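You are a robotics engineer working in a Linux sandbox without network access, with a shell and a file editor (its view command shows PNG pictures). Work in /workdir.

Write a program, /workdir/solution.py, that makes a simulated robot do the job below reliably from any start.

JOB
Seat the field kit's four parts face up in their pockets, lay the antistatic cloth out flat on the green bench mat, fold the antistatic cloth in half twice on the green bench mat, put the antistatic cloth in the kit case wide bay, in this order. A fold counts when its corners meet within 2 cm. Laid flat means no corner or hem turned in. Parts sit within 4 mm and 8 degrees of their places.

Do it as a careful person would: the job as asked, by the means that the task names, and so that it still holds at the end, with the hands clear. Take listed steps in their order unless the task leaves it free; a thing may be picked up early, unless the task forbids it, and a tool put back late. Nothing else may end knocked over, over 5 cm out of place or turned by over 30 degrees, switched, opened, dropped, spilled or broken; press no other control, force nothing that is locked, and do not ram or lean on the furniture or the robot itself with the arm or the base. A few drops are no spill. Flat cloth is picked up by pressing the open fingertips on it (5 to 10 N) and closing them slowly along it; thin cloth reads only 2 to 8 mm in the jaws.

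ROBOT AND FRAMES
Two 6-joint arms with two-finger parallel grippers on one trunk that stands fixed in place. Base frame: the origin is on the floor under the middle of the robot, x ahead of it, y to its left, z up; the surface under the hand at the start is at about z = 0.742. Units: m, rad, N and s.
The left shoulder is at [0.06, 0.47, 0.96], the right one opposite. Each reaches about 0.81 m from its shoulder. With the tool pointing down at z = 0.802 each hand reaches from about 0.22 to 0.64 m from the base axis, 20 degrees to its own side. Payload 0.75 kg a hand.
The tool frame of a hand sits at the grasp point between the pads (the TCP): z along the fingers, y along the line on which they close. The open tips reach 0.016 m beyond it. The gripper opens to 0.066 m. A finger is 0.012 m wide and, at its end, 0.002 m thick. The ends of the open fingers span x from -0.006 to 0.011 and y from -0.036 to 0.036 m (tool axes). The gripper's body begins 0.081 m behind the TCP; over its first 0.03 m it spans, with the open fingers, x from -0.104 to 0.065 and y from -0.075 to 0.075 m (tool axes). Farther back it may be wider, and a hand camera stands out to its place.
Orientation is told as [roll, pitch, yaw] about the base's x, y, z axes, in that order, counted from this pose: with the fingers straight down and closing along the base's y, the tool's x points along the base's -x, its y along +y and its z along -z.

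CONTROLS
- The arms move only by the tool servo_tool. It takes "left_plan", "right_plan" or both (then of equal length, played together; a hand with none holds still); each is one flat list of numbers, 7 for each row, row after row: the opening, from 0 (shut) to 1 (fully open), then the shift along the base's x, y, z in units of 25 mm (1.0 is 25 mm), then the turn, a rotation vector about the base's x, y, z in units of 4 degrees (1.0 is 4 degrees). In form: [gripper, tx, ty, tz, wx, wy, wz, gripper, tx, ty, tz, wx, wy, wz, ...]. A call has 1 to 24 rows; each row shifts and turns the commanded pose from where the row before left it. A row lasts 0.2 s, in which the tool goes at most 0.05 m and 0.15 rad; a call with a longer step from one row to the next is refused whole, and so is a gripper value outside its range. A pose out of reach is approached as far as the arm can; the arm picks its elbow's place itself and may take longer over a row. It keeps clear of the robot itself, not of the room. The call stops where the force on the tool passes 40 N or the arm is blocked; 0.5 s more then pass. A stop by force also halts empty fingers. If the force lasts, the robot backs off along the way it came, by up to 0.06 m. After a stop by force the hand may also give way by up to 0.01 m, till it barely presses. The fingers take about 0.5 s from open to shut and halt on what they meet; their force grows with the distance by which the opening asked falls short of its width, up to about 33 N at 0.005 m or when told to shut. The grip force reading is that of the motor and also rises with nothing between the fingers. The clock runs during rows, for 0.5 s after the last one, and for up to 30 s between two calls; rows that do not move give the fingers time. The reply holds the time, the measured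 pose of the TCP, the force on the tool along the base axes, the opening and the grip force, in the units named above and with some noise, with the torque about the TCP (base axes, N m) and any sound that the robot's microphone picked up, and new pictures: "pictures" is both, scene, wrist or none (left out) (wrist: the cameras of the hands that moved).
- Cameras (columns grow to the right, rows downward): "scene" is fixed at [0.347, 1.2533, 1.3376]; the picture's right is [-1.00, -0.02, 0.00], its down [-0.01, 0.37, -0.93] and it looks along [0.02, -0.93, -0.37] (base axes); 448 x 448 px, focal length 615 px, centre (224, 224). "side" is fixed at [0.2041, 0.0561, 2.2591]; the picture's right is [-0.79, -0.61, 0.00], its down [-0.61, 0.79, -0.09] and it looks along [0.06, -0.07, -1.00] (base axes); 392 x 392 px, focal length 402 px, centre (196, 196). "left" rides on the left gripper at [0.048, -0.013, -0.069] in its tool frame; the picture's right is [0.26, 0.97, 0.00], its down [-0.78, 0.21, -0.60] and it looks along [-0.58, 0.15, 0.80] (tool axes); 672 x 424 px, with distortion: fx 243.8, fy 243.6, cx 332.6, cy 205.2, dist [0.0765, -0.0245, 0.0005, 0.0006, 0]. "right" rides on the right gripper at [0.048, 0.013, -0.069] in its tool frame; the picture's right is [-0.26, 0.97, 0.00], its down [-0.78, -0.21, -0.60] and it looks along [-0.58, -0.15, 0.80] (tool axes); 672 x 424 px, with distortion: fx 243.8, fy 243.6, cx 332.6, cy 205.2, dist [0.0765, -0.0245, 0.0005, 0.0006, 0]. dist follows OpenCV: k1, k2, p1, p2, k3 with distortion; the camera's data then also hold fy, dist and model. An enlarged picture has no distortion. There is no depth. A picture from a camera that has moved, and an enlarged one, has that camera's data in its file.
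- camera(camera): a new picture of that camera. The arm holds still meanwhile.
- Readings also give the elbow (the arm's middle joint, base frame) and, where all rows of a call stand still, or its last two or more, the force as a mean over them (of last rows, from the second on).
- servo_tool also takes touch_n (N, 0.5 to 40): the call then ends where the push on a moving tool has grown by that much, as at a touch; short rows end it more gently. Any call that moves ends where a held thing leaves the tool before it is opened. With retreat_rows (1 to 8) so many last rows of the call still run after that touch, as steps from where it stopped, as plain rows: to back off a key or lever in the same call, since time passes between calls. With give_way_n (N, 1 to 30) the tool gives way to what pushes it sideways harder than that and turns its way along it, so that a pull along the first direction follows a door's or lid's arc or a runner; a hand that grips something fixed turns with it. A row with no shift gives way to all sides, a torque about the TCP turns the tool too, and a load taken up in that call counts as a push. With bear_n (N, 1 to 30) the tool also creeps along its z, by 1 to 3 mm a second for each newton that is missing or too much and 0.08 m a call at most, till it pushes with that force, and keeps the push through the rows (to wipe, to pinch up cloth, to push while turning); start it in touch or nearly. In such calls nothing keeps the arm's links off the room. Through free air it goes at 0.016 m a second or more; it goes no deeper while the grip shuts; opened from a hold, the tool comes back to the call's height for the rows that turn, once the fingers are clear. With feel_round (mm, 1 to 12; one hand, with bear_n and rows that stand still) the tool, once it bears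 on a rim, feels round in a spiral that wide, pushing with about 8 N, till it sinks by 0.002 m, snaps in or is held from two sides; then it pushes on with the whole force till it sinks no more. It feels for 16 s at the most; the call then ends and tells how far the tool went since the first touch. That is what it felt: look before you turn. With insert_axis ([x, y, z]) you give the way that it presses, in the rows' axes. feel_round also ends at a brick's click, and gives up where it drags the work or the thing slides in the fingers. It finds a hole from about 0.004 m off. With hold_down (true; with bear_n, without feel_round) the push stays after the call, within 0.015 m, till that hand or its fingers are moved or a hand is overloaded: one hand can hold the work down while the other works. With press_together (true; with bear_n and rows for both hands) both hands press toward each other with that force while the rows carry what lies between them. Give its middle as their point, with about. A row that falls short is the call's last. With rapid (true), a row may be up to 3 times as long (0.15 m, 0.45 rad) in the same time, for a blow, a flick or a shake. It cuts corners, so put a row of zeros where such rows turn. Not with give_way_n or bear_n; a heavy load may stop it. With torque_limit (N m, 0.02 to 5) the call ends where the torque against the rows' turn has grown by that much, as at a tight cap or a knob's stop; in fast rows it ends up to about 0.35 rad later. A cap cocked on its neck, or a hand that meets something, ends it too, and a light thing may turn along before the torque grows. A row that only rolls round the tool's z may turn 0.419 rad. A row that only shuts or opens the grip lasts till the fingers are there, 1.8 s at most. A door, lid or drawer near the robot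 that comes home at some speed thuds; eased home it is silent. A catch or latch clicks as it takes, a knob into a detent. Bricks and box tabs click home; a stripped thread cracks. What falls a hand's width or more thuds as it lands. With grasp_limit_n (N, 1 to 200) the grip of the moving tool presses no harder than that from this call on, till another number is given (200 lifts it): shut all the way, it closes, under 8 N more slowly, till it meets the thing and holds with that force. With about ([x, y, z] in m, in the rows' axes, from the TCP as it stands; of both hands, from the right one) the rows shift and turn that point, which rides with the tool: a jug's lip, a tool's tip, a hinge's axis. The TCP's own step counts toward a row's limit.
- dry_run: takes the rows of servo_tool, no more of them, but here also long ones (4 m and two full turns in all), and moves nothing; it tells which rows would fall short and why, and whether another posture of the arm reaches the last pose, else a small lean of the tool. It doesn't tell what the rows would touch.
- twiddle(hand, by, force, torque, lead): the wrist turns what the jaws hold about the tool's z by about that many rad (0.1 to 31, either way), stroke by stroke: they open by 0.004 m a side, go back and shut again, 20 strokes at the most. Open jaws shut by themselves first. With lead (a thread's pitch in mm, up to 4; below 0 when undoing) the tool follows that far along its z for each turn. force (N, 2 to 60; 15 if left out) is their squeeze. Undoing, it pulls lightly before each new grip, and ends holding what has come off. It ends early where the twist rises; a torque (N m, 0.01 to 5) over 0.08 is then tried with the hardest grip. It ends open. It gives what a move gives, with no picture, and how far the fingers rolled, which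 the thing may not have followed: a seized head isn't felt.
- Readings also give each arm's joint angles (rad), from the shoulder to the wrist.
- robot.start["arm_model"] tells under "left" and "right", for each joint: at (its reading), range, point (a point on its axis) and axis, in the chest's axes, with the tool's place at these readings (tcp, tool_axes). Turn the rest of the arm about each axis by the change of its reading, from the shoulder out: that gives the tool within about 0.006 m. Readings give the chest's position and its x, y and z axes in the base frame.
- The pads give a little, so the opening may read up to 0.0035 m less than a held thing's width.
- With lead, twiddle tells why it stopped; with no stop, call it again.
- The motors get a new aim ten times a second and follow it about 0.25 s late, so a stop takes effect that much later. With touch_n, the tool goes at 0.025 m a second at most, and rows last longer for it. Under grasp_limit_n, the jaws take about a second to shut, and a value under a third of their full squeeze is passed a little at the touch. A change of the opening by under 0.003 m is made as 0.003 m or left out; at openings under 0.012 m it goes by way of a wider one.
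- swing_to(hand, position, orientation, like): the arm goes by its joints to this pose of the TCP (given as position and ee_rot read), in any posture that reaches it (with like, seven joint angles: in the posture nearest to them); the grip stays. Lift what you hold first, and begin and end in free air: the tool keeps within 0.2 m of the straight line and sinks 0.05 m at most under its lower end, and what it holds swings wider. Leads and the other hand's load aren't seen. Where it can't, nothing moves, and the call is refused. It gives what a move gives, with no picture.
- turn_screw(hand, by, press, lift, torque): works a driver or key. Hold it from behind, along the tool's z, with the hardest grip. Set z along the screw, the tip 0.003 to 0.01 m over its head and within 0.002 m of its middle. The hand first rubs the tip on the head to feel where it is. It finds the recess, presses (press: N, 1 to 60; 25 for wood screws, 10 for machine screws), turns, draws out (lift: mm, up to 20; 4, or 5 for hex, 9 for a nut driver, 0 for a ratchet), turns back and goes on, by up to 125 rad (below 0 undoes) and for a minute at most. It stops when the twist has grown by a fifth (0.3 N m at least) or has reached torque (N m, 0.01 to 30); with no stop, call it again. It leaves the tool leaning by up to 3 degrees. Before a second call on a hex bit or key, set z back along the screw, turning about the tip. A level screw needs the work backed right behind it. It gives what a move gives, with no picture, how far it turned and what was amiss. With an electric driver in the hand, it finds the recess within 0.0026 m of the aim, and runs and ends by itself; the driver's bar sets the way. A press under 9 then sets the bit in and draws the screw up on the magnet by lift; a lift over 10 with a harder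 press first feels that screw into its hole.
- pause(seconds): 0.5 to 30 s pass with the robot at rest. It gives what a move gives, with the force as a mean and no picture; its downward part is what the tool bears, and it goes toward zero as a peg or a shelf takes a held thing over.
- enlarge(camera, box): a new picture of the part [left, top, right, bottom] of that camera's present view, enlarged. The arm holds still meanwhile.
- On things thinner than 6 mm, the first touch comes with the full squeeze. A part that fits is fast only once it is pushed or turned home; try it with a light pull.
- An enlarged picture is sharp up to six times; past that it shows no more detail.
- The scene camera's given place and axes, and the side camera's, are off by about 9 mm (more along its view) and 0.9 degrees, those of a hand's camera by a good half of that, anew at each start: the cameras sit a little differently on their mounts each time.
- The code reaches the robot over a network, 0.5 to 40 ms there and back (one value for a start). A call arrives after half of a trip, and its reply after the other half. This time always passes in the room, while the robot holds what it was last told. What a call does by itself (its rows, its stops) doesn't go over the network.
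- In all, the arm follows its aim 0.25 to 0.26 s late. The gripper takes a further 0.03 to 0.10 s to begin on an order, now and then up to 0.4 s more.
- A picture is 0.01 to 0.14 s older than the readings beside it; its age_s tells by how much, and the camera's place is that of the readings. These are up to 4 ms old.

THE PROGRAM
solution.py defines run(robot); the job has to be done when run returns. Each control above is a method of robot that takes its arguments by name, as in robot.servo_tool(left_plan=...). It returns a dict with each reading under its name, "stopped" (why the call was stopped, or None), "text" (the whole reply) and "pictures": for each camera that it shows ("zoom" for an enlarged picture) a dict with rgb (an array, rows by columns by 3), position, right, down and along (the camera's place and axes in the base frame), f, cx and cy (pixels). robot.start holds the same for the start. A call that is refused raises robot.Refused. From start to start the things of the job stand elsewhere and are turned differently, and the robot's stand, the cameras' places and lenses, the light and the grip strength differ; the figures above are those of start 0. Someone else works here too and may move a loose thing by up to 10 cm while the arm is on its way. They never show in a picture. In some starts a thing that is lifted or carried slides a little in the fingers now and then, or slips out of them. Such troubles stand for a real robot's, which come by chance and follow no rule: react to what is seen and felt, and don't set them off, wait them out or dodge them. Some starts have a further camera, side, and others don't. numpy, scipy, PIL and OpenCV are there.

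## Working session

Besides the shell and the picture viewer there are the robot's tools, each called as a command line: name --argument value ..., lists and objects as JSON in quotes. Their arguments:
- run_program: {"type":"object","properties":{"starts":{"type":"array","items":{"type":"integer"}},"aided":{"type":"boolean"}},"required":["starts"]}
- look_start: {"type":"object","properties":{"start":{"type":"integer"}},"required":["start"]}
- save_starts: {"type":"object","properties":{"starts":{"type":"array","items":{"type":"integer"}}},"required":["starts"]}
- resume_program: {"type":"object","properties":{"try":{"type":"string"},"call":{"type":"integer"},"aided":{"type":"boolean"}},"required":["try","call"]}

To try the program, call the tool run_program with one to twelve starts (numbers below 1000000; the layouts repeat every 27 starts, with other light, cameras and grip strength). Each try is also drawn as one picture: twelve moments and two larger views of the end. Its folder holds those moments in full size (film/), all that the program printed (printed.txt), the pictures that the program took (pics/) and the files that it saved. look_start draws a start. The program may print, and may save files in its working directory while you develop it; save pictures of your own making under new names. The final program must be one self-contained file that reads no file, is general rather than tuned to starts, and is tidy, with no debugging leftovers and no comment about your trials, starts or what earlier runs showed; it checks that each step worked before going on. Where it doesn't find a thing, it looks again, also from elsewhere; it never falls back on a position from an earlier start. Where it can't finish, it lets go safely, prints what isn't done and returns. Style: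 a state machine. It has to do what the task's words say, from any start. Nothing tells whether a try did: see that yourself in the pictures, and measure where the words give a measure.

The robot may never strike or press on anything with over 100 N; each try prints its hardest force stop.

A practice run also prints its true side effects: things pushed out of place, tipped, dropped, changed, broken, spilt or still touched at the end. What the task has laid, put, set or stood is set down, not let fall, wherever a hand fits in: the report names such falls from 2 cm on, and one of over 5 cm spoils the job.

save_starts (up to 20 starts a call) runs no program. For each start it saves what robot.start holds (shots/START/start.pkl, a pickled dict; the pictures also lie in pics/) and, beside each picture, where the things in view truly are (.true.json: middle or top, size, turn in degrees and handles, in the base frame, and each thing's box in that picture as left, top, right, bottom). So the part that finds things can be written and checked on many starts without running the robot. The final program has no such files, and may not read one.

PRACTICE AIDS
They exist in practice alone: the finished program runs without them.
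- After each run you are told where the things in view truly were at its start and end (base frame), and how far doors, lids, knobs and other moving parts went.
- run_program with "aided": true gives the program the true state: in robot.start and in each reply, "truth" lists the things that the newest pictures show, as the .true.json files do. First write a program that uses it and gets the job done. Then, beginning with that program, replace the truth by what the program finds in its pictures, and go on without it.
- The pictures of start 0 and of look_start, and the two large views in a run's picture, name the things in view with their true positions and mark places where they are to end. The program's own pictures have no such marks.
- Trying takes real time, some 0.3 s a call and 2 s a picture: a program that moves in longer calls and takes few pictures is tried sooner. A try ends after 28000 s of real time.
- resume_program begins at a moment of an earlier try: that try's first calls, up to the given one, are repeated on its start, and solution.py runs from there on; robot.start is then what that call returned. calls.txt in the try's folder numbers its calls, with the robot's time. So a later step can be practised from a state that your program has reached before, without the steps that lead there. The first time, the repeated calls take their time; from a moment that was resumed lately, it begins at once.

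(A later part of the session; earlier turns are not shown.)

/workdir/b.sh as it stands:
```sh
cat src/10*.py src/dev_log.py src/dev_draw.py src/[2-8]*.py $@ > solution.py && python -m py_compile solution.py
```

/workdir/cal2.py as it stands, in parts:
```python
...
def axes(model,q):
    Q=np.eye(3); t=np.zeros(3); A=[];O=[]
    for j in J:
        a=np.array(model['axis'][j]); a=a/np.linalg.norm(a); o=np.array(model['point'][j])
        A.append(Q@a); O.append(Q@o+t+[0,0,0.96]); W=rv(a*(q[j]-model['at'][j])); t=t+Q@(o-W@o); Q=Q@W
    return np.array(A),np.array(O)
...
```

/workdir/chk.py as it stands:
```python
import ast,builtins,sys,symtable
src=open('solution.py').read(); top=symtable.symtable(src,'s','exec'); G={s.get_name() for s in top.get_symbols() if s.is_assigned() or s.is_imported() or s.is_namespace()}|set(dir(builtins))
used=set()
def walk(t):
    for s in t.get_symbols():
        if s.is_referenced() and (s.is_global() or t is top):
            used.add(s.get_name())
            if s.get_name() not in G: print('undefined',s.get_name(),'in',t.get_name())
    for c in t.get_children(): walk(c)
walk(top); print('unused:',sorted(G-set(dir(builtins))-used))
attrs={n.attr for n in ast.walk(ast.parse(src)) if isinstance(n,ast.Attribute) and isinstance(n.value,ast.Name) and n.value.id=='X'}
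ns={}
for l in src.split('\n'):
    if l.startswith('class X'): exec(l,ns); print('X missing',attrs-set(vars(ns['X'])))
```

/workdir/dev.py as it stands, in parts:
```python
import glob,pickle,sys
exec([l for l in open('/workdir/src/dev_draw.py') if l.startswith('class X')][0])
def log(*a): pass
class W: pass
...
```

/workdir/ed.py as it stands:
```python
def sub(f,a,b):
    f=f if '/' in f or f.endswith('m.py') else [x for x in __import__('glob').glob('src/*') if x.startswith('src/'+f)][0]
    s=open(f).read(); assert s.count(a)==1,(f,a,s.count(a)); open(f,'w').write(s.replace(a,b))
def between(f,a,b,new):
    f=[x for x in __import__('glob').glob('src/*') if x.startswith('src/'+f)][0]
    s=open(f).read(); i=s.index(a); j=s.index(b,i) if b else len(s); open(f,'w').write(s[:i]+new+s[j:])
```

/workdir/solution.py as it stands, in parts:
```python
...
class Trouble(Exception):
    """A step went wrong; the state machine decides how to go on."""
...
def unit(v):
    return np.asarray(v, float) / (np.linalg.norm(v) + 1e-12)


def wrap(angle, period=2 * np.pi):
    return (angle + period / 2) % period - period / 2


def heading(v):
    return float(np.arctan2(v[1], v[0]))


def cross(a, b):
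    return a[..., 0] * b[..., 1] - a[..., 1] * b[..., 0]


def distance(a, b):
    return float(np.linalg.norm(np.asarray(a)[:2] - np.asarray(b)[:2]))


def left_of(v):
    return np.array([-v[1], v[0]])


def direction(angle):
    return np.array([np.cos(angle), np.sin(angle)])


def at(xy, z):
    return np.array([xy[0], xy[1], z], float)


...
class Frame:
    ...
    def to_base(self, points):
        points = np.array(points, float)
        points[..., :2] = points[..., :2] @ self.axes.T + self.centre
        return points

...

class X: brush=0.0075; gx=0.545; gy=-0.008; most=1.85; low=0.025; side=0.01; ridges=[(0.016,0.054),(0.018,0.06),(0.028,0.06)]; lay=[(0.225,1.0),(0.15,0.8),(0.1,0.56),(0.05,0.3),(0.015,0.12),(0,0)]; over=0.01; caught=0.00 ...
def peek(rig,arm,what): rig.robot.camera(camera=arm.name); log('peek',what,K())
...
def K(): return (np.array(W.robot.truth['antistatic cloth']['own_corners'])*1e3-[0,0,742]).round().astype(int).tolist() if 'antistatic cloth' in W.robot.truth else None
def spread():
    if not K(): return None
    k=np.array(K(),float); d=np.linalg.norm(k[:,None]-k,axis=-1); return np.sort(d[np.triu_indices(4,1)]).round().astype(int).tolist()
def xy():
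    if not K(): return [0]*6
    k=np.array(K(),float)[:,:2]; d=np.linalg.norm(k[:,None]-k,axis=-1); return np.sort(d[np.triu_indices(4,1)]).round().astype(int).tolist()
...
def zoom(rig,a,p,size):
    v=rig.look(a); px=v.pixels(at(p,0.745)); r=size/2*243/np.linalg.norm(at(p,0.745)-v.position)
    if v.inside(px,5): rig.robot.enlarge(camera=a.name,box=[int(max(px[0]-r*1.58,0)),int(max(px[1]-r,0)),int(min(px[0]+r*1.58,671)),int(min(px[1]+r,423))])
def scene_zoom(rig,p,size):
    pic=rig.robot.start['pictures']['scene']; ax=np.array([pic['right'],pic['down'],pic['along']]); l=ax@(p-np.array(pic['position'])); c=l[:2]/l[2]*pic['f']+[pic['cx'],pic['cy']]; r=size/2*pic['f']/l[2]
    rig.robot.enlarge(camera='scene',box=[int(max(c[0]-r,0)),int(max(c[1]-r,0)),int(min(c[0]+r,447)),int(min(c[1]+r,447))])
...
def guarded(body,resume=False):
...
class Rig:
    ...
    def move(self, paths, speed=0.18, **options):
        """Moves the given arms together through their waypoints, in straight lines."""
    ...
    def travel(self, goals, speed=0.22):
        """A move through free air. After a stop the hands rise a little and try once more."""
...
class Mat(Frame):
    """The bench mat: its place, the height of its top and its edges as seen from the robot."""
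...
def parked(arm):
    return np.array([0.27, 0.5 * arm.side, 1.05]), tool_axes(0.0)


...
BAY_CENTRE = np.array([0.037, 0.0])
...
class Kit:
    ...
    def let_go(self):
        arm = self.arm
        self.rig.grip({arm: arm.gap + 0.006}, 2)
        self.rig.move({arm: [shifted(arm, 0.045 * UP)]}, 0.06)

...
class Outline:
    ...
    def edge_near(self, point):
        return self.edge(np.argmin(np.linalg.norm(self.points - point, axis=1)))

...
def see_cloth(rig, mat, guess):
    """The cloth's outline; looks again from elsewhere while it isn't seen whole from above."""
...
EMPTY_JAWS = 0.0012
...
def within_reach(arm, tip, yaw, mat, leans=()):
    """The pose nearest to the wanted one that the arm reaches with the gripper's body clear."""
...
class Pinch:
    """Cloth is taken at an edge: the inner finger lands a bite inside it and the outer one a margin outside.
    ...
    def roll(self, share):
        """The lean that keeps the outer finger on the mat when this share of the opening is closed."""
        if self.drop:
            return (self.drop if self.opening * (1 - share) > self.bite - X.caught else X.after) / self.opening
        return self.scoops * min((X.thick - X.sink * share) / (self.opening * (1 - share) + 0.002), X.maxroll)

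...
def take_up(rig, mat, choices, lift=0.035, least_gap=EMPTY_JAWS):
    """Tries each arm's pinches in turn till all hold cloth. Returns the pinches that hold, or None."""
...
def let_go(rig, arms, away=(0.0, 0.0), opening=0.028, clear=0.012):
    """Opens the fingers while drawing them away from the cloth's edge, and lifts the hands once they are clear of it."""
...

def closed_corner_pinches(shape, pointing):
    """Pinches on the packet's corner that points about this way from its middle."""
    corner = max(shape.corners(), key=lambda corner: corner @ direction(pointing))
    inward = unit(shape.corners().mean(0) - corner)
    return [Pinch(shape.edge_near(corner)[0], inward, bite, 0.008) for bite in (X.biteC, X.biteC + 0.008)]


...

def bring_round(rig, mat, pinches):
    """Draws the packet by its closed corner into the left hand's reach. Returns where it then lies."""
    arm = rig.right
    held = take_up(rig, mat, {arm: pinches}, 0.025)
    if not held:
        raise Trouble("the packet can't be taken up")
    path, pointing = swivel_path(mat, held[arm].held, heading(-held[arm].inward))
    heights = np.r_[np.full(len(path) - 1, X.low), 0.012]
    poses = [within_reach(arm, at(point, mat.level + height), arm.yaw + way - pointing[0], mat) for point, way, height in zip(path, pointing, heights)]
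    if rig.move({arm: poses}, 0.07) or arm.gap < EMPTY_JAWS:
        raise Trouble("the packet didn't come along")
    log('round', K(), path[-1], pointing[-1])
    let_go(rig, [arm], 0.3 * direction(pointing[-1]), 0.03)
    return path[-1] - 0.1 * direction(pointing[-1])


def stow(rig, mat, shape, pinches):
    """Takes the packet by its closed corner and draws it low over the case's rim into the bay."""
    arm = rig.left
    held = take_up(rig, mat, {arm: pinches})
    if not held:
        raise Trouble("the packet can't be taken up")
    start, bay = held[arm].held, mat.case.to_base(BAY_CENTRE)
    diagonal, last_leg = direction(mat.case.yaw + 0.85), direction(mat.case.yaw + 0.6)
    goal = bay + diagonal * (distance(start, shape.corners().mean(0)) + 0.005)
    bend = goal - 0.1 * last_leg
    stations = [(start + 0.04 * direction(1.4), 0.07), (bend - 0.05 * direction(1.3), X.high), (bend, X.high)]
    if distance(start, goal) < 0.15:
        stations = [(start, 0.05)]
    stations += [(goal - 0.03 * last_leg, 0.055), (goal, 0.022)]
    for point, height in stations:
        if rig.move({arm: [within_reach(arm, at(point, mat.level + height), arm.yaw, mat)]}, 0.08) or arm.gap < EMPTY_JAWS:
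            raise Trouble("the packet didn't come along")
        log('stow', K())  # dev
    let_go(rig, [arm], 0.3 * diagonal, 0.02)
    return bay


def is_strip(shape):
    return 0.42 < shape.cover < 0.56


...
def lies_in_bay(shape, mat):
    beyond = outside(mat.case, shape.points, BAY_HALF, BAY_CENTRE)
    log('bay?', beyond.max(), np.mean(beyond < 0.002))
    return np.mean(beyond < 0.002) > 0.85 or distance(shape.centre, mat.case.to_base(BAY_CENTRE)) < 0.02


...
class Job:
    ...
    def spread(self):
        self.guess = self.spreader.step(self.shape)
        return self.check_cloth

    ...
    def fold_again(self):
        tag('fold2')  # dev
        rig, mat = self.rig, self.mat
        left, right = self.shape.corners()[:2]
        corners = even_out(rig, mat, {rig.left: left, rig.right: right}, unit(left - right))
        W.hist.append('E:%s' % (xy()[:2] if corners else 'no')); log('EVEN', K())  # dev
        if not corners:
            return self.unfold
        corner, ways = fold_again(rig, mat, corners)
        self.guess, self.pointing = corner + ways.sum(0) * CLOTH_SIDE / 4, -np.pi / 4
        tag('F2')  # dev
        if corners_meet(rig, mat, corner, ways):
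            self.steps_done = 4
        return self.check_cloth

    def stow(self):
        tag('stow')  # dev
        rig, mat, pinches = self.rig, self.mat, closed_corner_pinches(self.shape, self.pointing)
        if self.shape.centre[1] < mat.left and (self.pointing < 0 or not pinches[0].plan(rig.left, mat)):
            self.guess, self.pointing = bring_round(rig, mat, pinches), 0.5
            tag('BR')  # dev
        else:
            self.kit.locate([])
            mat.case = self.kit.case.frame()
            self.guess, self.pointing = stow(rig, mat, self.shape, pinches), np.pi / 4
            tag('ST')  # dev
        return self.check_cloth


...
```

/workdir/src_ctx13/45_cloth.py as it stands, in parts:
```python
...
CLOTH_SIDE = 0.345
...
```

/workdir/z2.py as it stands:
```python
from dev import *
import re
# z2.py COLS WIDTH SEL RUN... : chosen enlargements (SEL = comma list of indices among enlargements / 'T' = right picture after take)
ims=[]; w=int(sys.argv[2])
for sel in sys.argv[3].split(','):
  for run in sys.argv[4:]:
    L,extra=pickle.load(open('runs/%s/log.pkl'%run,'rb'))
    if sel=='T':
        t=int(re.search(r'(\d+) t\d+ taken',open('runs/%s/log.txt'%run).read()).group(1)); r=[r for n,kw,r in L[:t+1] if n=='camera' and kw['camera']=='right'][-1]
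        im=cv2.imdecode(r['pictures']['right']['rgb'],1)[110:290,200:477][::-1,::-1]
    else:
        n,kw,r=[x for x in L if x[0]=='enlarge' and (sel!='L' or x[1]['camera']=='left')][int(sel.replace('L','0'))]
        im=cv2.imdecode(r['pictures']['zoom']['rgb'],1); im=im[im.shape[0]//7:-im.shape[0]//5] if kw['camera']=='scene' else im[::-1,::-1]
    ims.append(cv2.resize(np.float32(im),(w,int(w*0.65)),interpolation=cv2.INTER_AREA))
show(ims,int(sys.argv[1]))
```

View /workdir/v/a.png

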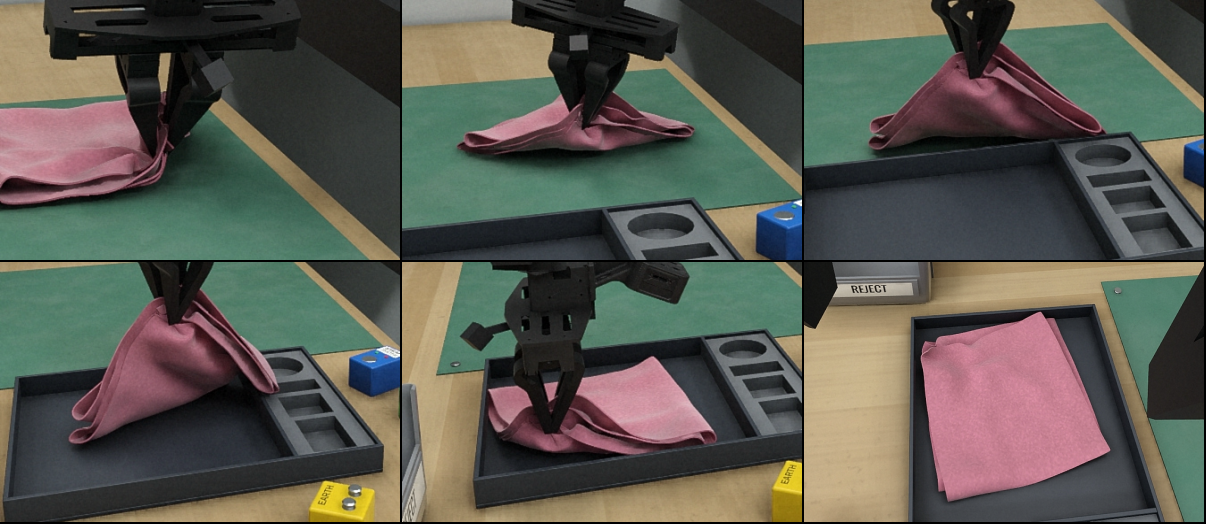

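```bash
cd /workdir && cp -r src src_ctx14 && grep -h " slip " runs/076_start*/log.txt | tr '\n' ' '; python - <<'EOF'
from ed import *
between('70','def closed_corner_pinches','def is_strip','''def crease_pinches(shape, pointing):
    """Pinches on the middle of the packet's side that faces about this way."""
    corners = shape.corners()
    one, other = max(zip(corners, np.roll(corners, -1, 0)), key=lambda side: cross(direction(pointing), unit(side[1] - side[0])))
    return [Pinch(shape.edge_near((one + other) / 2)[0], left_of(other - one), bite, 0.008) for bite in (X.biteC, X.biteC + 0.008)]


def trailing_path(start, pointing, last_y):
    """The gentlest left-hand bend that ends where both hands reach, and the way the trailing packet points along it."""
    for slip in np.arange(0.2, 1.7, 0.02):
        path, ways = [start], [pointing]
        while (path[-1][1] < last_y or ways[-1] < 0.75) and len(path) < 60:
            bend = min(slip, 4 * (X.most - ways[-1]))
            path.append(path[-1] + 0.01 * direction(ways[-1] + bend + 0.035 * np.sin(bend)))
            ways.append(ways[-1] + 0.01 * np.sin(bend) / X.trail)
        if last_y <= path[-1][1] < last_y + 0.02 and path[-1][0] < 0.52 + 0.6 * last_y:
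            break
    log('slip', slip, path[-1], ways[-1])
    return path, ways


def bring_round(rig, mat, pinches):
    """Draws the packet by its second crease into the left hand's reach. Returns where it then lies and how it points."""
    arm = rig.right
    held = take_up(rig, mat, {arm: pinches}, 0.025)
    if not held:
        raise Trouble("the packet can't be taken up")
    path, pointing = trailing_path(held[arm].held, heading(-held[arm].inward), min(0.01, mat.left - 0.065))
    heights = np.r_[np.full(len(path) - 1, X.low), 0.012]
    poses = [within_reach(arm, at(point, mat.level + height), arm.yaw + way - pointing[0], mat) for point, way, height in zip(path, pointing, heights)]
    if rig.move({arm: poses}, 0.07) or arm.gap < EMPTY_JAWS:
        raise Trouble("the packet didn't come along")
    log('round', K(), path[-1], pointing[-1])
    let_go(rig, [arm], 0.3 * direction(pointing[-1]), 0.03)
    return path[-1] - 0.06 * direction(pointing[-1]), pointing[-1]


def stow(rig, mat, shape, pinches):
    """Takes the packet by its second crease and draws it low over the case's rim into the bay."""
    arm = rig.left
    held = take_up(rig, mat, {arm: pinches})
    if not held:
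        raise Trouble("the packet can't be taken up")
    start, bay, way = held[arm].held, mat.case.to_base(BAY_CENTRE), mat.case.axes[:, 1]
    goal = bay + way * (distance(start, shape.corners().mean(0)) + 0.003)
    twist, length = wrap(heading(way) - heading(-held[arm].inward)), (goal - start) @ way
    stations = [(start + 0.1 * (goal - start), X.high, 0.1), (goal - 0.6 * length * way, X.high, 0.6), (goal - 0.3 * length * way, X.high, 0.9),
                (goal - 0.02 * way, 0.05, 1), (goal, 0.02, 1)]
    for point, height, share in stations:
        if rig.move({arm: [within_reach(arm, at(point, mat.level + height), arm.yaw + share * twist, mat)]}, 0.08) or arm.gap < EMPTY_JAWS:
            raise Trouble("the packet didn't come along")
        log('stow', K()); X.show < 1 and scene_zoom(rig, at(point, mat.level) - [0, 0.05, 0], 0.4)  # dev
    let_go(rig, [arm], 0.3 * way, 0.02)
    return bay


''')
sub('dev_draw','most=1.85','most=1.1; trail=0.145')
sub('dev_draw','biteC=0.036; high=0.1','biteC=0.032; high=0.075')
sub('80','-np.pi / 4','-np.pi / 2')
sub('80','closed_corner_pinches','crease_pinches')
sub('80','bring_round(rig, mat, pinches), 0.5','bring_round(rig, mat, pinches)')
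sub('80','self.shape, pinches), np.pi / 4','self.shape, pinches), np.pi / 2')
EOF
cat > r2m.py <<'EOF'
X.show=0.5
def body(rig,mat):
    L,R=rig.arms
    sh=see_cloth(rig,mat,np.array([0.41,-0.18])); rig.travel({L:parked(L)})
    g,p=bring_round(rig,mat,crease_pinches(sh,-1.57)); sh=see_cloth(rig,mat,g); zoom(rig,R,sh.centre,0.3); W.hist+=[sh.cover,K(),xy()[-1],spread()[-1]]; log('BR',sh.corners(),p)
    rig.travel({R:parked(R)}); g=stow(rig,mat,sh,crease_pinches(sh,p)); sh=see_cloth(rig,mat,g); zoom(rig,L,sh.centre,0.3); W.hist+=[K(),xy()[-1],spread()[-1],lies_in_bay(sh,mat)]
run=guarded(body,True)
EOF
sh b.sh res.py r2m.py && python chk.py; cat > t_.py <<'EOF'
from dev import *
import solution
solution.log=print
for s,ly in (((0.365,-0.25),0.01),((0.41,-0.25),0.01),((0.365,-0.25),-0.037),((0.365,-0.25),0.0)):
    p,w=solution.trailing_path(np.array(s),-1.57,ly); print(len(p),np.array(p).max(0),np.array(p).min(0))
EOF
python t_.py
```

```text
688 t783 slip 0.96 512 t525 slip 0.96 1776 t1713 slip 1.2 522 t551 slip 0.88 889 t950 slip 0.96 1049 t1262 slip 0.96 800 t821 slip 0.92 660 t701 slip 0.94 552 t587 slip 0.96 unused: ['glance', 'peek', 'run']
X missing set()
slip 1.3199999999999994 [0.5226 0.0169] 1.0160302675527881
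41 [0.5517 0.0169] [ 0.365  -0.2546]
slip 1.4999999999999993 [0.521  0.0163] 0.9461399923011901
38 [0.5655 0.0163] [ 0.41   -0.2504]
slip 1.6799999999999993 [0.4433 0.0069] 0.761146706470587
35 [0.4948 0.0069] [ 0.365 -0.25 ]
slip 1.3399999999999994 [0.5164 0.0009] 0.9531128594641578
39 [0.5479 0.0009] [ 0.365  -0.2538]
```

resume_program --try "072_start4" --call 350 --aided true

```text
start 4: the program ran to its end; ended at 550 s after 112 calls; force stops 0; side effects: none; picture: runs/078_start4/film.png
truly, at the start (base frame, m): strap tester middle [0.316, 0.225, 0.757], turned 111.0 degrees; earthing block middle [0.443, 0.462, 0.759], turned -124.0 degrees; fuse pack middle [0.331, 0.481, 0.757], turned 179.0 degrees; cord reel middle [0.303, 0.305, 0.756], turned 123.0 degrees; antistatic cloth middle [0.511, -0.452, 0.757], its own corners [[0.38, -0.437, 0.741], [0.513, -0.388, 0.741], [0.569, -0.545, 0.741], [0.492, -0.563, 0.741]], 27% lying open; green bench mat top [0.5, -0.09, 0.742], turned -90.0 degrees; kit case wide bay top [0.565, 0.272, 0.744], turned -90.0 degrees; kit case middle [0.528, 0.272, 0.753], turned -180.0 degrees
truly, at the end (base frame, m): strap tester middle [0.316, 0.225, 0.757], turned 111.0 degrees; earthing block middle [0.443, 0.462, 0.759], turned -124.0 degrees; fuse pack middle [0.331, 0.481, 0.757], turned 179.0 degrees; cord reel middle [0.303, 0.305, 0.756], turned 123.0 degrees; antistatic cloth middle [0.548, 0.278, 0.749], its own corners [[0.611, 0.176, 0.751], [0.615, 0.173, 0.745], [0.606, 0.201, 0.765], [0.598, 0.177, 0.751]], 26% lying open; green bench mat top [0.5, -0.09, 0.742], turned -90.0 degrees; kit case wide bay top [0.565, 0.272, 0.744], turned -90.0 degrees; kit case middle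 [0.528, 0.272, 0.753], turned -180.0 degrees
549.9 0.24307744893602373 [[520, -160, 6], [523, -161, 1], [533, -133, 22], [522, -159, 7]] 30 36 [[611, 176, 9], [615, 173, 3], [606, 201, 23], [598, 177, 9]] 29 36 True
```

```bash
cd /workdir && cut -c1-200 runs/078_start4/log.txt | grep -v STATE | grep -v "^ " | tail -22; python z2.py 3 400 0,1,2,3,5,6 078_start4
```

```text
1 t432 resumed 072_start4
10 t438 SEEN 1 heap 0.25 0.26 [[325, -93, 6], [323, -93, 1], [328, -122, 20], [323, -92, 8]] [91, 94, 96, 98]
35 t466 slid right 0.0017 0.0215 0.02 across 0.0027 5 0.002 0.0331 [5, 7, 10, 13, 18, 22]
37 t468 P right scoop 0.032 tilt 0.05 0.0031 OK
37 t468 slip 1.52 [0.5214 0.0149] 0.8122
39 t477 round [[520, -160, 6], [524, -160, 1], [533, -129, 24], [522, -158, 8]] [0.5214 0.0149] 0.8122
43 t483 SHORT out of reach, : row 15 (row 15: joint 5 at its end (1 is at the shoulder); short by 0.011 m and 0.035 rad)
51 t488 SEEN 2 heap 0.24 0.25 [[520, -160, 6], [523, -161, 1], [533, -133, 22], [522, -159, 7]] [93, 99, 101, 103]
54 t489 BR [[ 0.4953  0.0808]
78 t521 STOP stopped in row 1 (left hand): the held thing left the tool; the commanded pose is now the measured one
79 t522 STOP stopped in row 2 (left hand): the held thing left the tool; the commanded pose is now the measured one
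82 t525 slid left 0.0015 0.014 0.02 across 0.009 5 0.002 0.0318 [4, 7, 8, 10, 13, 14]
84 t528 P left scoop 0.032 tilt 0.45 0.0031 OK
85 t529 stow [[544, -113, 7], [547, -115, 1], [548, -87, 19], [538, -107, 8]]
87 t531 stow [[577, -6, 6], [580, -7, 1], [576, 20, 19], [568, -1, 7]]
89 t533 stow [[597, 91, 6], [600, 91, 1], [593, 112, 18], [586, 95, 7]]
91 t535 stow [[611, 171, 8], [615, 170, 3], [607, 195, 21], [598, 172, 9]]
93 t536 stow [[612, 176, 9], [615, 174, 3], [608, 200, 21], [599, 177, 9]]
109 t549 SEEN 3 heap 0.27 0.26 [[611, 176, 9], [615, 173, 3], [606, 201, 23], [598, 177, 9]] [93, 98, 106, 115, 139]
112 t550 bay? 0.0061 0.9025
112 t550 real 197.6873
```

View /workdir/v/a.png

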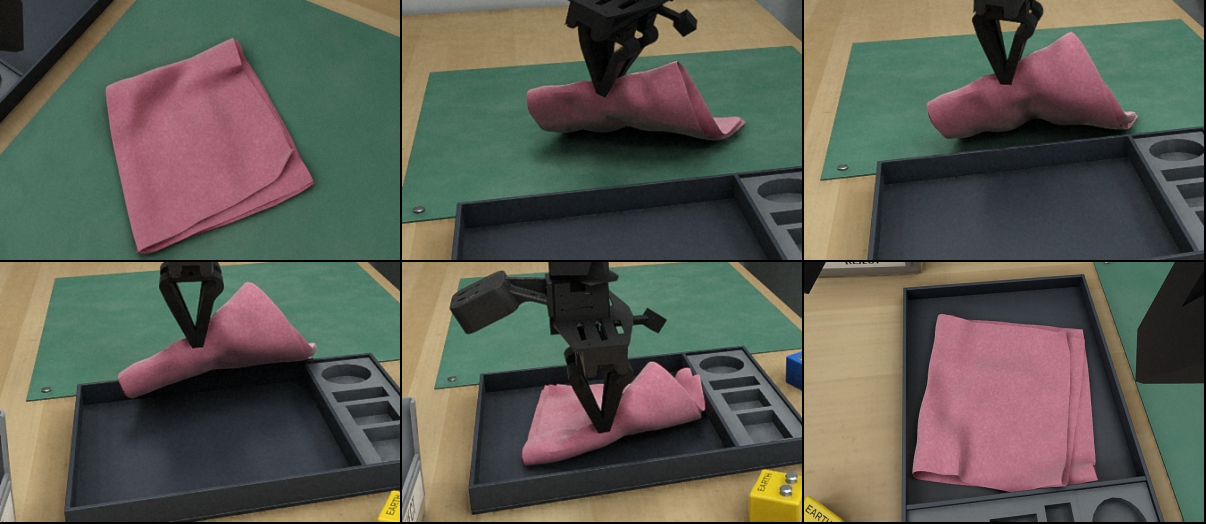

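```bash
cd /workdir && python - <<'EOF'
from ed import *
sub('70','np.arange(0.2, 1.7, 0.02)','np.arange(0.2, 1.56, 0.02)')
sub('70','ways[-1] < 0.75','ways[-1] < 0.5')
sub('70','path[-1][0] < 0.52 + 0.6 * last_y','path[-1][0] < 0.475 + 0.6 * last_y')
sub('70','min(0.01, mat.left - 0.065)','min(0.025, mat.left - 0.07)')
sub('70','''        if rig.move({arm: [within_reach(arm, at(point, mat.level + height), arm.yaw + share * twist, mat)]}, 0.08) or arm.gap < EMPTY_JAWS:
''','''        yaw = arm.yaw + share * twist
        pose = within_reach(arm, at(point, mat.level + height), yaw, mat, [(-direction(yaw), held[arm].tilt)])
        if rig.move({arm: [pose]}, 0.08) or arm.gap < EMPTY_JAWS:
''')
sub('70','''    start, bay, way = held''','''    log('stow', K())  # dev
    start, bay, way = held''')
EOF
sh b.sh res.py r2m.py && python chk.py; cat > t_.py <<'EOF'
from dev import *
import solution
solution.log=print
for s,ly in (((0.365,-0.25),0.025),((0.41,-0.25),0.025),((0.365,-0.25),-0.042),((0.365,-0.25),0.008)):
    p,w=solution.trailing_path(np.array(s),-1.57,ly); print(len(p),np.array(p).max(0),np.array(p).min(0))
EOF
python t_.py
```

```text
unused: ['glance', 'peek', 'run']
X missing set()
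slip 1.4599999999999993 [0.4868 0.0308] 1.0130408417292598
40 [0.5268 0.0308] [ 0.365  -0.2508]
slip 1.5399999999999994 [0.5111 0.0311] 0.9883472561190506
39 [0.5594 0.0311] [ 0.41 -0.25]
slip 1.5399999999999994 [ 0.494  -0.0308] 0.5669172930186099
32 [ 0.5144 -0.0308] [ 0.365 -0.25 ]
slip 1.4999999999999993 [0.476  0.0163] 0.9461399923011901
38 [0.5205 0.0163] [ 0.365  -0.2504]
```

resume_program --try "072_start4" --call 350 --aided true

```text
start 4: the program ran to its end; ended at 547 s after 109 calls; force stops 0; side effects: none; picture: runs/079_start4/film.png
truly, at the start (base frame, m): strap tester middle [0.316, 0.225, 0.757], turned 111.0 degrees; earthing block middle [0.443, 0.462, 0.759], turned -124.0 degrees; fuse pack middle [0.331, 0.481, 0.757], turned 179.0 degrees; cord reel middle [0.303, 0.305, 0.756], turned 123.0 degrees; antistatic cloth middle [0.511, -0.452, 0.757], its own corners [[0.38, -0.437, 0.741], [0.513, -0.388, 0.741], [0.569, -0.545, 0.741], [0.492, -0.563, 0.741]], 27% lying open; green bench mat top [0.5, -0.09, 0.742], turned -90.0 degrees; kit case wide bay top [0.565, 0.272, 0.744], turned -90.0 degrees; kit case middle [0.528, 0.272, 0.753], turned -180.0 degrees
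truly, at the end (base frame, m): strap tester middle [0.316, 0.225, 0.757], turned 111.0 degrees; earthing block middle [0.443, 0.462, 0.759], turned -124.0 degrees; fuse pack middle [0.331, 0.481, 0.757], turned 179.0 degrees; cord reel middle [0.303, 0.305, 0.756], turned 123.0 degrees; antistatic cloth middle [0.568, 0.264, 0.752], its own corners [[0.622, 0.178, 0.75], [0.624, 0.178, 0.745], [0.619, 0.199, 0.765], [0.622, 0.175, 0.752]], 16% lying open; green bench mat top [0.5, -0.09, 0.742], turned -90.0 degrees; kit case wide bay top [0.565, 0.272, 0.744], turned -90.0 degrees; kit case middle [0.528, 0.272, 0.753], turned -180.0 degrees
547.4 0.14986825801642178 [[503, -141, 2], [507, -140, 1], [508, -132, 21], [501, -144, 3]] 14 23 [[622, 178, 8], [624, 178, 3], [619, 199, 23], [622, 175, 10]] 24 29 True
```

```bash
cd /workdir && cut -c1-200 runs/079_start4/log.txt | grep -v STATE | grep -v "^ " | tail -22; python z2.py 3 400 0,1,2,3,5,6 079_start4
```

```text
1 t432 resumed 072_start4
10 t438 SEEN 1 heap 0.25 0.26 [[325, -93, 6], [323, -93, 1], [328, -122, 20], [323, -92, 8]] [91, 94, 96, 98]
35 t468 slid right 0.0008 0.0169 0.02 across 0.0014 5 0.002 0.033 [6, 7, 10, 13, 14, 17]
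37 t470 P right scoop 0.032 tilt 0.05 0.0078 OK
37 t470 slip 1.54 [0.5112 0.0315] 0.9305
39 t479 round [[503, -141, 2], [507, -140, 1], [508, -131, 22], [501, -143, 2]] [0.5112 0.0315] 0.9305
43 t486 SHORT out of reach, : row 15 (row 15: joint 5 at its end (1 is at the shoulder); short by 0.017 m and 0.07 rad)
51 t490 SEEN 2 heap 0.15 0.16 [[503, -141, 2], [507, -140, 1], [508, -132, 21], [501, -144, 3]] [94, 100, 101, 109]
54 t491 BR [[ 0.5052  0.0754]
79 t523 slid left 0.0017 0.0206 0.02 across -0.0018 5 0.002 0.0312 [3, 6, 9, 13, 17, 21]
81 t525 P left scoop 0.032 tilt 0.45 0.0031 OK
81 t525 stow [[503, -141, 2], [509, -138, 1], [508, -128, 23], [501, -143, 2]]
82 t526 stow [[525, -101, 1], [531, -98, 1], [527, -88, 24], [523, -103, 2]]
84 t528 stow [[577, -7, 1], [582, -2, 1], [577, 7, 22], [575, -9, 2]]
86 t530 stow [[611, 98, 1], [613, 101, 1], [609, 110, 26], [610, 95, 2]]
88 t532 stow [[623, 173, 8], [624, 172, 3], [620, 193, 22], [623, 169, 10]]
90 t533 stow [[622, 178, 8], [624, 178, 3], [619, 199, 23], [623, 175, 10]]
106 t546 SEEN 3 heap 0.16 0.16 [[622, 178, 8], [624, 178, 3], [619, 199, 23], [622, 175, 10]] [86, 89, 102, 116]
109 t547 bay? -0.0051 1.0
109 t547 real 200.8948
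```

View /workdir/v/a.png

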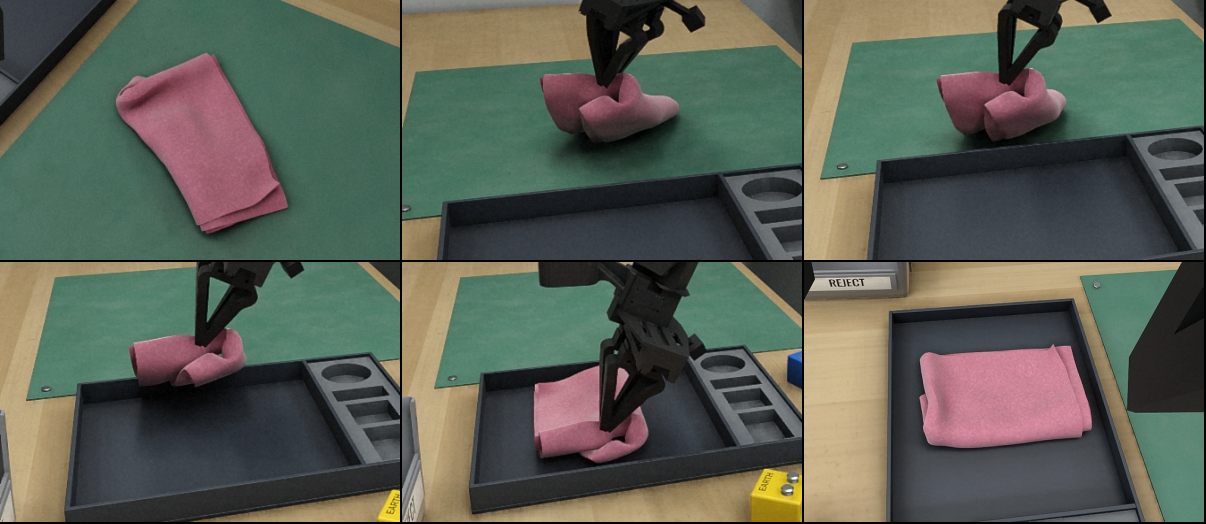

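```bash
cd /workdir && python - <<'EOF'
from ed import *
between('70','def trailing_path','def stow(','''def bring_round(rig, mat, pinches):
    """Hangs the packet by its second crease and lays it down in the left hand's reach. Returns its place and how it points."""
    arm = rig.right
    held = take_up(rig, mat, {arm: pinches}, 0.025)
    if not held:
        raise Trouble("the packet can't be taken up")
    start, inward, way = held[arm].held, held[arm].inward, direction(X.most)
    last_y = min(0.03, mat.left - 0.055)
    end, twist, depth = np.array([0.5 + 0.4 * last_y, last_y]), (X.most - heading(-inward)) % (2 * np.pi), CLOTH_SIDE / 2 - 0.02
    first = end - X.lay[0][0] * way
    stations = [(start + 0.015 * inward, 0.08, 0), (start + 0.06 * inward, 0.15, 0), (start + 0.1 * inward, depth + 0.04, 0),
                (first, depth + 0.04, 0.5), (first, depth + 0.04, 1)]
    stations += [(end - ahead * way, depth * height + 0.012, 1) for ahead, height in X.lay]
    for part in (stations[:3], stations[3:5], stations[5:8], stations[8:]):
        poses = [within_reach(arm, at(point, mat.level + height), arm.yaw + share * twist, mat) for point, height, share in part]
        if rig.move({arm: poses}, 0.08) or arm.gap < EMPTY_JAWS:
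            raise Trouble("the packet didn't come along")
        log('round', K()); X.show < 1 and scene_zoom(rig, poses[-1][0] - [0, 0, 0.05], 0.35)  # dev
    let_go(rig, [arm], 0.3 * way, 0.03)
    return end - 0.06 * way, X.most


''')
EOF
sh b.sh res.py r2m.py && python chk.py
```

```text
unused: ['glance', 'peek', 'run']
X missing set()
```

resume_program --try "072_start4" --call 350 --aided true

```text
start 4: the program ran to its end; ended at 548 s after 109 calls; force stops 0; side effects: none; picture: runs/080_start4/film.png
truly, at the start (base frame, m): strap tester middle [0.316, 0.225, 0.757], turned 111.0 degrees; earthing block middle [0.443, 0.462, 0.759], turned -124.0 degrees; fuse pack middle [0.331, 0.481, 0.757], turned 179.0 degrees; cord reel middle [0.303, 0.305, 0.756], turned 123.0 degrees; antistatic cloth middle [0.511, -0.452, 0.757], its own corners [[0.38, -0.437, 0.741], [0.513, -0.388, 0.741], [0.569, -0.545, 0.741], [0.492, -0.563, 0.741]], 27% lying open; green bench mat top [0.5, -0.09, 0.742], turned -90.0 degrees; kit case wide bay top [0.565, 0.272, 0.744], turned -90.0 degrees; kit case middle [0.528, 0.272, 0.753], turned -180.0 degrees
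truly, at the end (base frame, m): strap tester middle [0.316, 0.225, 0.757], turned 111.0 degrees; earthing block middle [0.443, 0.462, 0.759], turned -124.0 degrees; fuse pack middle [0.331, 0.481, 0.757], turned 179.0 degrees; cord reel middle [0.303, 0.305, 0.756], turned 123.0 degrees; antistatic cloth middle [0.578, 0.271, 0.752], its own corners [[0.624, 0.179, 0.745], [0.607, 0.178, 0.748], [0.622, 0.205, 0.745], [0.628, 0.177, 0.745]], 22% lying open; green bench mat top [0.5, -0.09, 0.742], turned -90.0 degrees; kit case wide bay top [0.565, 0.272, 0.744], turned -90.0 degrees; kit case middle [0.528, 0.272, 0.753], turned -180.0 degrees
548.1 0.2084855064503639 [[513, -133, 1], [502, -128, 4], [527, -113, 1], [514, -135, 1]] 29 29 [[624, 179, 3], [607, 178, 6], [622, 205, 3], [628, 177, 3]] 31 31 True
```

```bash
cd /workdir && cut -c1-200 runs/080_start4/log.txt | grep -v STATE | grep -v "^ " | tail -22; python z2.py 4 300 0,1,2,3,4,6,8,10 080_start4
```

```text
22 t457 STOP stopped in row 1 (right hand): the held thing left the tool; the commanded pose is now the measured one
31 t467 slid right -0.0002 0.0156 0.02 across -0.0021 5 0.002 0.0324 [6, 8, 6, 16, 16, 16]
33 t469 P right scoop 0.032 tilt 0.05 0.0034 OK
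34 t472 round [[349, -162, 32], [362, -172, 31], [335, -157, 74], [341, -161, 34]]
36 t478 round [[461, -170, 27], [448, -163, 27], [477, -172, 66], [469, -172, 28]]
38 t481 round [[466, -169, 1], [460, -158, 5], [520, -153, 6], [476, -169, 1]]
40 t483 round [[513, -133, 1], [502, -128, 5], [527, -113, 1], [514, -135, 1]]
45 t491 SHORT out of reach, : row 17 (row 17: joint 5 at its end (1 is at the shoulder); short by 0.015 m and 0.07 rad)
53 t495 SEEN 2 heap 0.21 0.21 [[513, -133, 1], [502, -128, 4], [527, -113, 1], [514, -135, 1]] [89, 114, 116, 118, 142]
56 t496 BR [[ 0.4459  0.0735]
76 t521 STOP stopped in row 1 (left hand): the held thing left the tool; the commanded pose is now the measured one
79 t524 slid left 0.0012 0.018 0.02 across 0.0061 5 0.002 0.0309 [4, 7, 9, 14, 13, 18]
81 t526 P left scoop 0.032 tilt 0.25 0.0031 OK
81 t526 stow [[515, -130, 1], [505, -125, 5], [530, -108, 1], [517, -132, 1]]
82 t528 stow [[532, -88, 1], [523, -84, 3], [545, -60, 1], [534, -90, 1]]
84 t530 stow [[580, 14, 1], [572, 18, 2], [593, 42, 1], [581, 12, 1]]
86 t532 stow [[618, 97, 1], [610, 99, 1], [618, 126, 1], [620, 96, 1]]
88 t533 stow [[623, 175, 3], [605, 175, 6], [621, 201, 3], [626, 173, 3]]
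90 t534 stow [[624, 179, 3], [607, 178, 6], [622, 205, 3], [628, 177, 3]]
106 t547 SEEN 3 heap 0.24 0.22 [[624, 179, 3], [607, 178, 6], [622, 205, 3], [628, 177, 3]] [34, 100, 101, 104, 122]
109 t548 bay? 0.0067 0.9405
109 t548 real 215.7746
```

View /workdir/v/a.png

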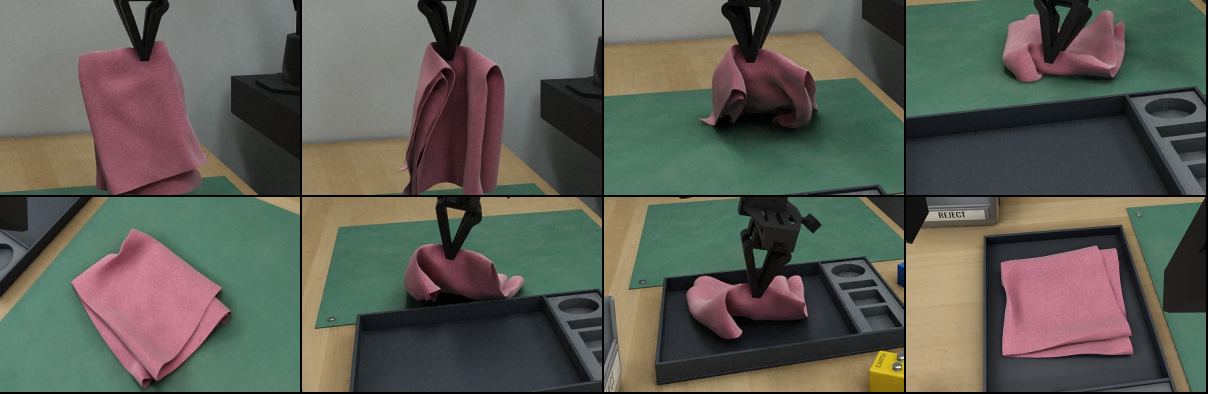

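```bash
cd /workdir && grep -h " round " runs/076_start*/log.txt | cut -c1-150; python - <<'EOF'
from ed import *
between('70','def crease_pinches','def stow(','''def corner_pinches(shape, pointing):
    """Pinches on the packet's corner that points about this way."""
    corner = max(shape.corners(), key=lambda corner: corner @ direction(pointing))
    return [Pinch(shape.edge_near(corner)[0], shape.corners().mean(0) - corner, bite, 0.008) for bite in (0.036, 0.044)]


def crease_pinches(shape, pointing):
    """Pinches on the middle of the packet's side that faces about this way."""
    corners = shape.corners()
    one, other = max(zip(corners, np.roll(corners, -1, 0)), key=lambda side: cross(direction(pointing), unit(side[1] - side[0])))
    return [Pinch(shape.edge_near((one + other) / 2)[0], left_of(other - one), bite, 0.008) for bite in (X.biteC, X.biteC + 0.008)]


def swivel_path(mat, start, pointing):
    """The gentlest left-hand bend that turns the trailing packet and ends where both hands reach, short of the case.

    Returns the path and the way the packet points along it.
    """
    ways = np.linspace(pointing, X.most, 30)
    for slip in np.arange(0.9, 1.26, 0.01):
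        arc = X.trail / np.sin(slip) * direction(ways + slip - np.pi / 2).T
        path = start + arc - arc[0]
        path += direction(pointing) * np.clip((min(0.085, mat.left - 0.025) - path[-1, 1]) / np.sin(pointing), 0, 0.09)
        if path[-1, 0] < 0.46:
            break
    log('slip', slip, path[0] - start, path[-1], path.max(0))
    return path, ways


def bring_round(rig, mat, shape):
    """Draws the packet round by its closed corner, till its second crease faces the left hand. Returns where it lies."""
    arm = rig.right
    held = take_up(rig, mat, {arm: corner_pinches(shape, -np.pi / 4)}, 0.025)
    if not held:
        raise Trouble("the packet can't be taken up")
    path, ways = swivel_path(mat, held[arm].held, heading(-held[arm].inward))
    heights = np.r_[np.full(len(path) - 1, X.low), 0.012]
    poses = [within_reach(arm, at(point, mat.level + height), arm.yaw + way - ways[0], mat) for point, way, height in zip(path, ways, heights)]
    if rig.move({arm: poses}, 0.07) or arm.gap < EMPTY_JAWS:
        raise Trouble("the packet didn't come along")
    log('round', K(), path[-1], arm.pose()[0], ways[-1])
    let_go(rig, [arm], 0.3 * direction(ways[-1]), 0.03)
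    return path[-1] - 0.09 * direction(ways[-1])


''')
sub('dev_draw','most=1.1; trail=0.145','most=1.72; trail=0.15')
sub('70','''    goal = bay + way * (distance(start, shape.corners().mean(0)) + 0.003)''','''    goal = bay + direction(heading(way) - 0.1) * (distance(start, shape.corners().mean(0)) + 0.003)''')
sub('70','''[(start + 0.1 * (goal - start), X.high, 0.1), (goal - 0.6''','''[(start + 0.04 * (goal - start), X.high, 0), (goal - 0.6''')
EOF
cat > r2m.py <<'EOF'
X.show=0.5
def body(rig,mat):
    L,R=rig.arms
    sh=see_cloth(rig,mat,np.array([0.41,-0.18])); rig.travel({L:parked(L)})
    g=bring_round(rig,mat,sh); p=0.95; sh=see_cloth(rig,mat,g); zoom(rig,R,sh.centre,0.3); W.hist+=[sh.cover,K(),xy()[-1],spread()[-1]]; log('BR',sh.corners().ravel(),heading(-crease_pinches(sh,p)[0].inward))
    rig.travel({R:parked(R)}); g=stow(rig,mat,sh,crease_pinches(sh,p)); sh=see_cloth(rig,mat,g); zoom(rig,L,sh.centre,0.3); W.hist+=[K(),xy()[-1],spread()[-1],lies_in_bay(sh,mat)]
run=guarded(body,True)
EOF
sh b.sh res.py r2m.py && python chk.py; cat > t_.py <<'EOF'
from dev import *
import solution
solution.log=lambda *a: print(*[np.round(x,3) if not isinstance(x,str) else x for x in a])
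for s,my in (((0.425,-0.247),-0.09),((0.475,-0.247),-0.09),((0.425,-0.247),-0.14),((0.425,-0.247),-0.19)):
    p,w=solution.swivel_path(Mat(0.5,my,0,0.742),np.array(s),-0.785)
EOF
python t_.py
```

```text
690 t792 round [[513, -169, 1], [525, -154, 17], [518, -158, 8], [512, -169, 5]] [0.5682 0.0315] 1.109
514 t534 round [[519, -164, 1], [521, -160, 3], [514, -157, 4], [517, -154, 7]] [0.571  0.0352] 1.091
1778 t1720 round [[383, -167, 13], [377, -165, 10], [376, -169, 3], [375, -172, 2]] [ 0.5227 -0.0372] 0.6964
524 t560 round [[499, -151, 1], [500, -147, 3], [496, -138, 4], [512, -152, 8]] [0.5688 0.0378] 1.1174
891 t959 round [[523, -165, 6], [530, -149, 17], [523, -155, 9], [525, -164, 7]] [0.5717 0.0347] 1.1266
1051 t1272 round [[522, -164, 6], [534, -157, 5], [547, -157, 4], [544, -152, 17]] [0.5718 0.0362] 1.1382
802 t829 round [[477, -150, 1], [475, -144, 5], [484, -154, 5], [497, -143, 15]] [0.561  0.0141] 0.9873
662 t710 round [[503, -169, 1], [507, -155, 14], [496, -157, 4], [504, -165, 4]] [0.5704 0.03  ] 1.0736
554 t595 round [[500, -158, 2], [509, -144, 1], [502, -148, 10], [498, -150, 6]] [0.5725 0.0301] 1.0893
unused: ['glance', 'peek', 'run']
X missing set()
slip 1.01 [ 0.003 -0.003] [0.459 0.085] [0.566 0.085]
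slip 1.16 [0. 0.] [0.457 0.063] [0.579 0.063]
slip 1.08 [ 0.023 -0.023] [0.456 0.053] [0.569 0.053]
slip 1.18 [ 0.057 -0.057] [0.459 0.003] [0.582 0.003]
```

resume_program --try "072_start4" --call 350 --aided true

```text
start 4: the program ran to its end; ended at 549 s after 109 calls; force stops 0; side effects: none; picture: runs/081_start4/film.png
truly, at the start (base frame, m): strap tester middle [0.316, 0.225, 0.757], turned 111.0 degrees; earthing block middle [0.443, 0.462, 0.759], turned -124.0 degrees; fuse pack middle [0.331, 0.481, 0.757], turned 179.0 degrees; cord reel middle [0.303, 0.305, 0.756], turned 123.0 degrees; antistatic cloth middle [0.511, -0.452, 0.757], its own corners [[0.38, -0.437, 0.741], [0.513, -0.388, 0.741], [0.569, -0.545, 0.741], [0.492, -0.563, 0.741]], 27% lying open; green bench mat top [0.5, -0.09, 0.742], turned -90.0 degrees; kit case wide bay top [0.565, 0.272, 0.744], turned -90.0 degrees; kit case middle [0.528, 0.272, 0.753], turned -180.0 degrees
truly, at the end (base frame, m): strap tester middle [0.316, 0.225, 0.757], turned 111.0 degrees; earthing block middle [0.443, 0.462, 0.759], turned -124.0 degrees; fuse pack middle [0.331, 0.481, 0.757], turned 179.0 degrees; cord reel middle [0.303, 0.305, 0.756], turned 123.0 degrees; antistatic cloth middle [0.575, 0.272, 0.751], its own corners [[0.631, 0.177, 0.75], [0.635, 0.176, 0.745], [0.627, 0.199, 0.766], [0.63, 0.176, 0.751]], 19% lying open; green bench mat top [0.5, -0.09, 0.742], turned -90.0 degrees; kit case wide bay top [0.565, 0.272, 0.744], turned -90.0 degrees; kit case middle [0.529, 0.272, 0.753], turned -180.0 degrees
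549.1 0.18013138363540745 [[500, -107, 5], [502, -109, 1], [512, -90, 21], [501, -109, 6]] 22 29 [[631, 177, 8], [635, 176, 3], [627, 199, 24], [630, 176, 9]] 24 32 True
```

```bash
cd /workdir && cut -c1-200 runs/081_start4/log.txt | grep -v STATE | grep -v "^ " | tail -22; python z2.py 3 330 0,1,2,3,5,6 081_start4
```

```text
1 t432 resumed 072_start4
10 t438 SEEN 1 heap 0.25 0.26 [[325, -93, 6], [323, -93, 1], [328, -122, 20], [323, -92, 8]] [93, 95, 96, 98]
33 t466 slid right -0.0002 0.0272 0.022 across 0.0003 5 0.002 0.0359 [3, 6, 9, 13, 17, 22, 27]
35 t468 P right scoop 0.036 tilt 0.04 0.0034 OK
35 t468 slip 1.12 [ 0. -0.] [0.4588 0.0838] [0.5758 0.0838]
38 t481 round [[500, -106, 5], [502, -109, 1], [512, -88, 21], [501, -109, 7]] [0.4588 0.0838] [0.4576 0.089  0.7683] 1.72
42 t490 SHORT out of reach, : row 21 (row 21: joint 5 at its end (1 is at the shoulder); short by 0.018 m and 0.105 rad)
50 t494 SEEN 2 heap 0.18 0.20 [[500, -107, 5], [502, -109, 1], [512, -90, 21], [501, -109, 6]] [91, 95, 97, 131, 134]
53 t495 BR [ 0.4379  0.1286  0.4457 -0.0463  0.492  -0.1257  0.5983  0.0365] 1.0493
79 t525 slid left 0.0016 0.0148 0.02 across 0.0 5 0.002 0.0311 [4, 8, 8, 13, 15, 15]
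81 t527 P left scoop 0.032 tilt 0.16 0.0027 OK
81 t527 stow [[503, -107, 5], [505, -107, 1], [512, -89, 21], [504, -106, 6]]
82 t529 stow [[519, -80, 6], [521, -81, 1], [523, -60, 21], [519, -80, 7]]
84 t531 stow [[586, 25, 6], [589, 24, 1], [589, 43, 19], [586, 26, 8]]
86 t533 stow [[620, 106, 4], [623, 106, 1], [619, 121, 22], [620, 106, 6]]
88 t534 stow [[632, 169, 8], [636, 168, 3], [628, 192, 23], [631, 169, 10]]
90 t536 stow [[631, 177, 8], [635, 176, 3], [627, 200, 24], [630, 177, 9]]
106 t548 SEEN 3 heap 0.20 0.19 [[631, 177, 8], [635, 176, 3], [627, 199, 24], [630, 176, 9]] [63, 86, 97, 113]
109 t549 bay? 0.0055 0.9718
109 t549 real 255.5042
```

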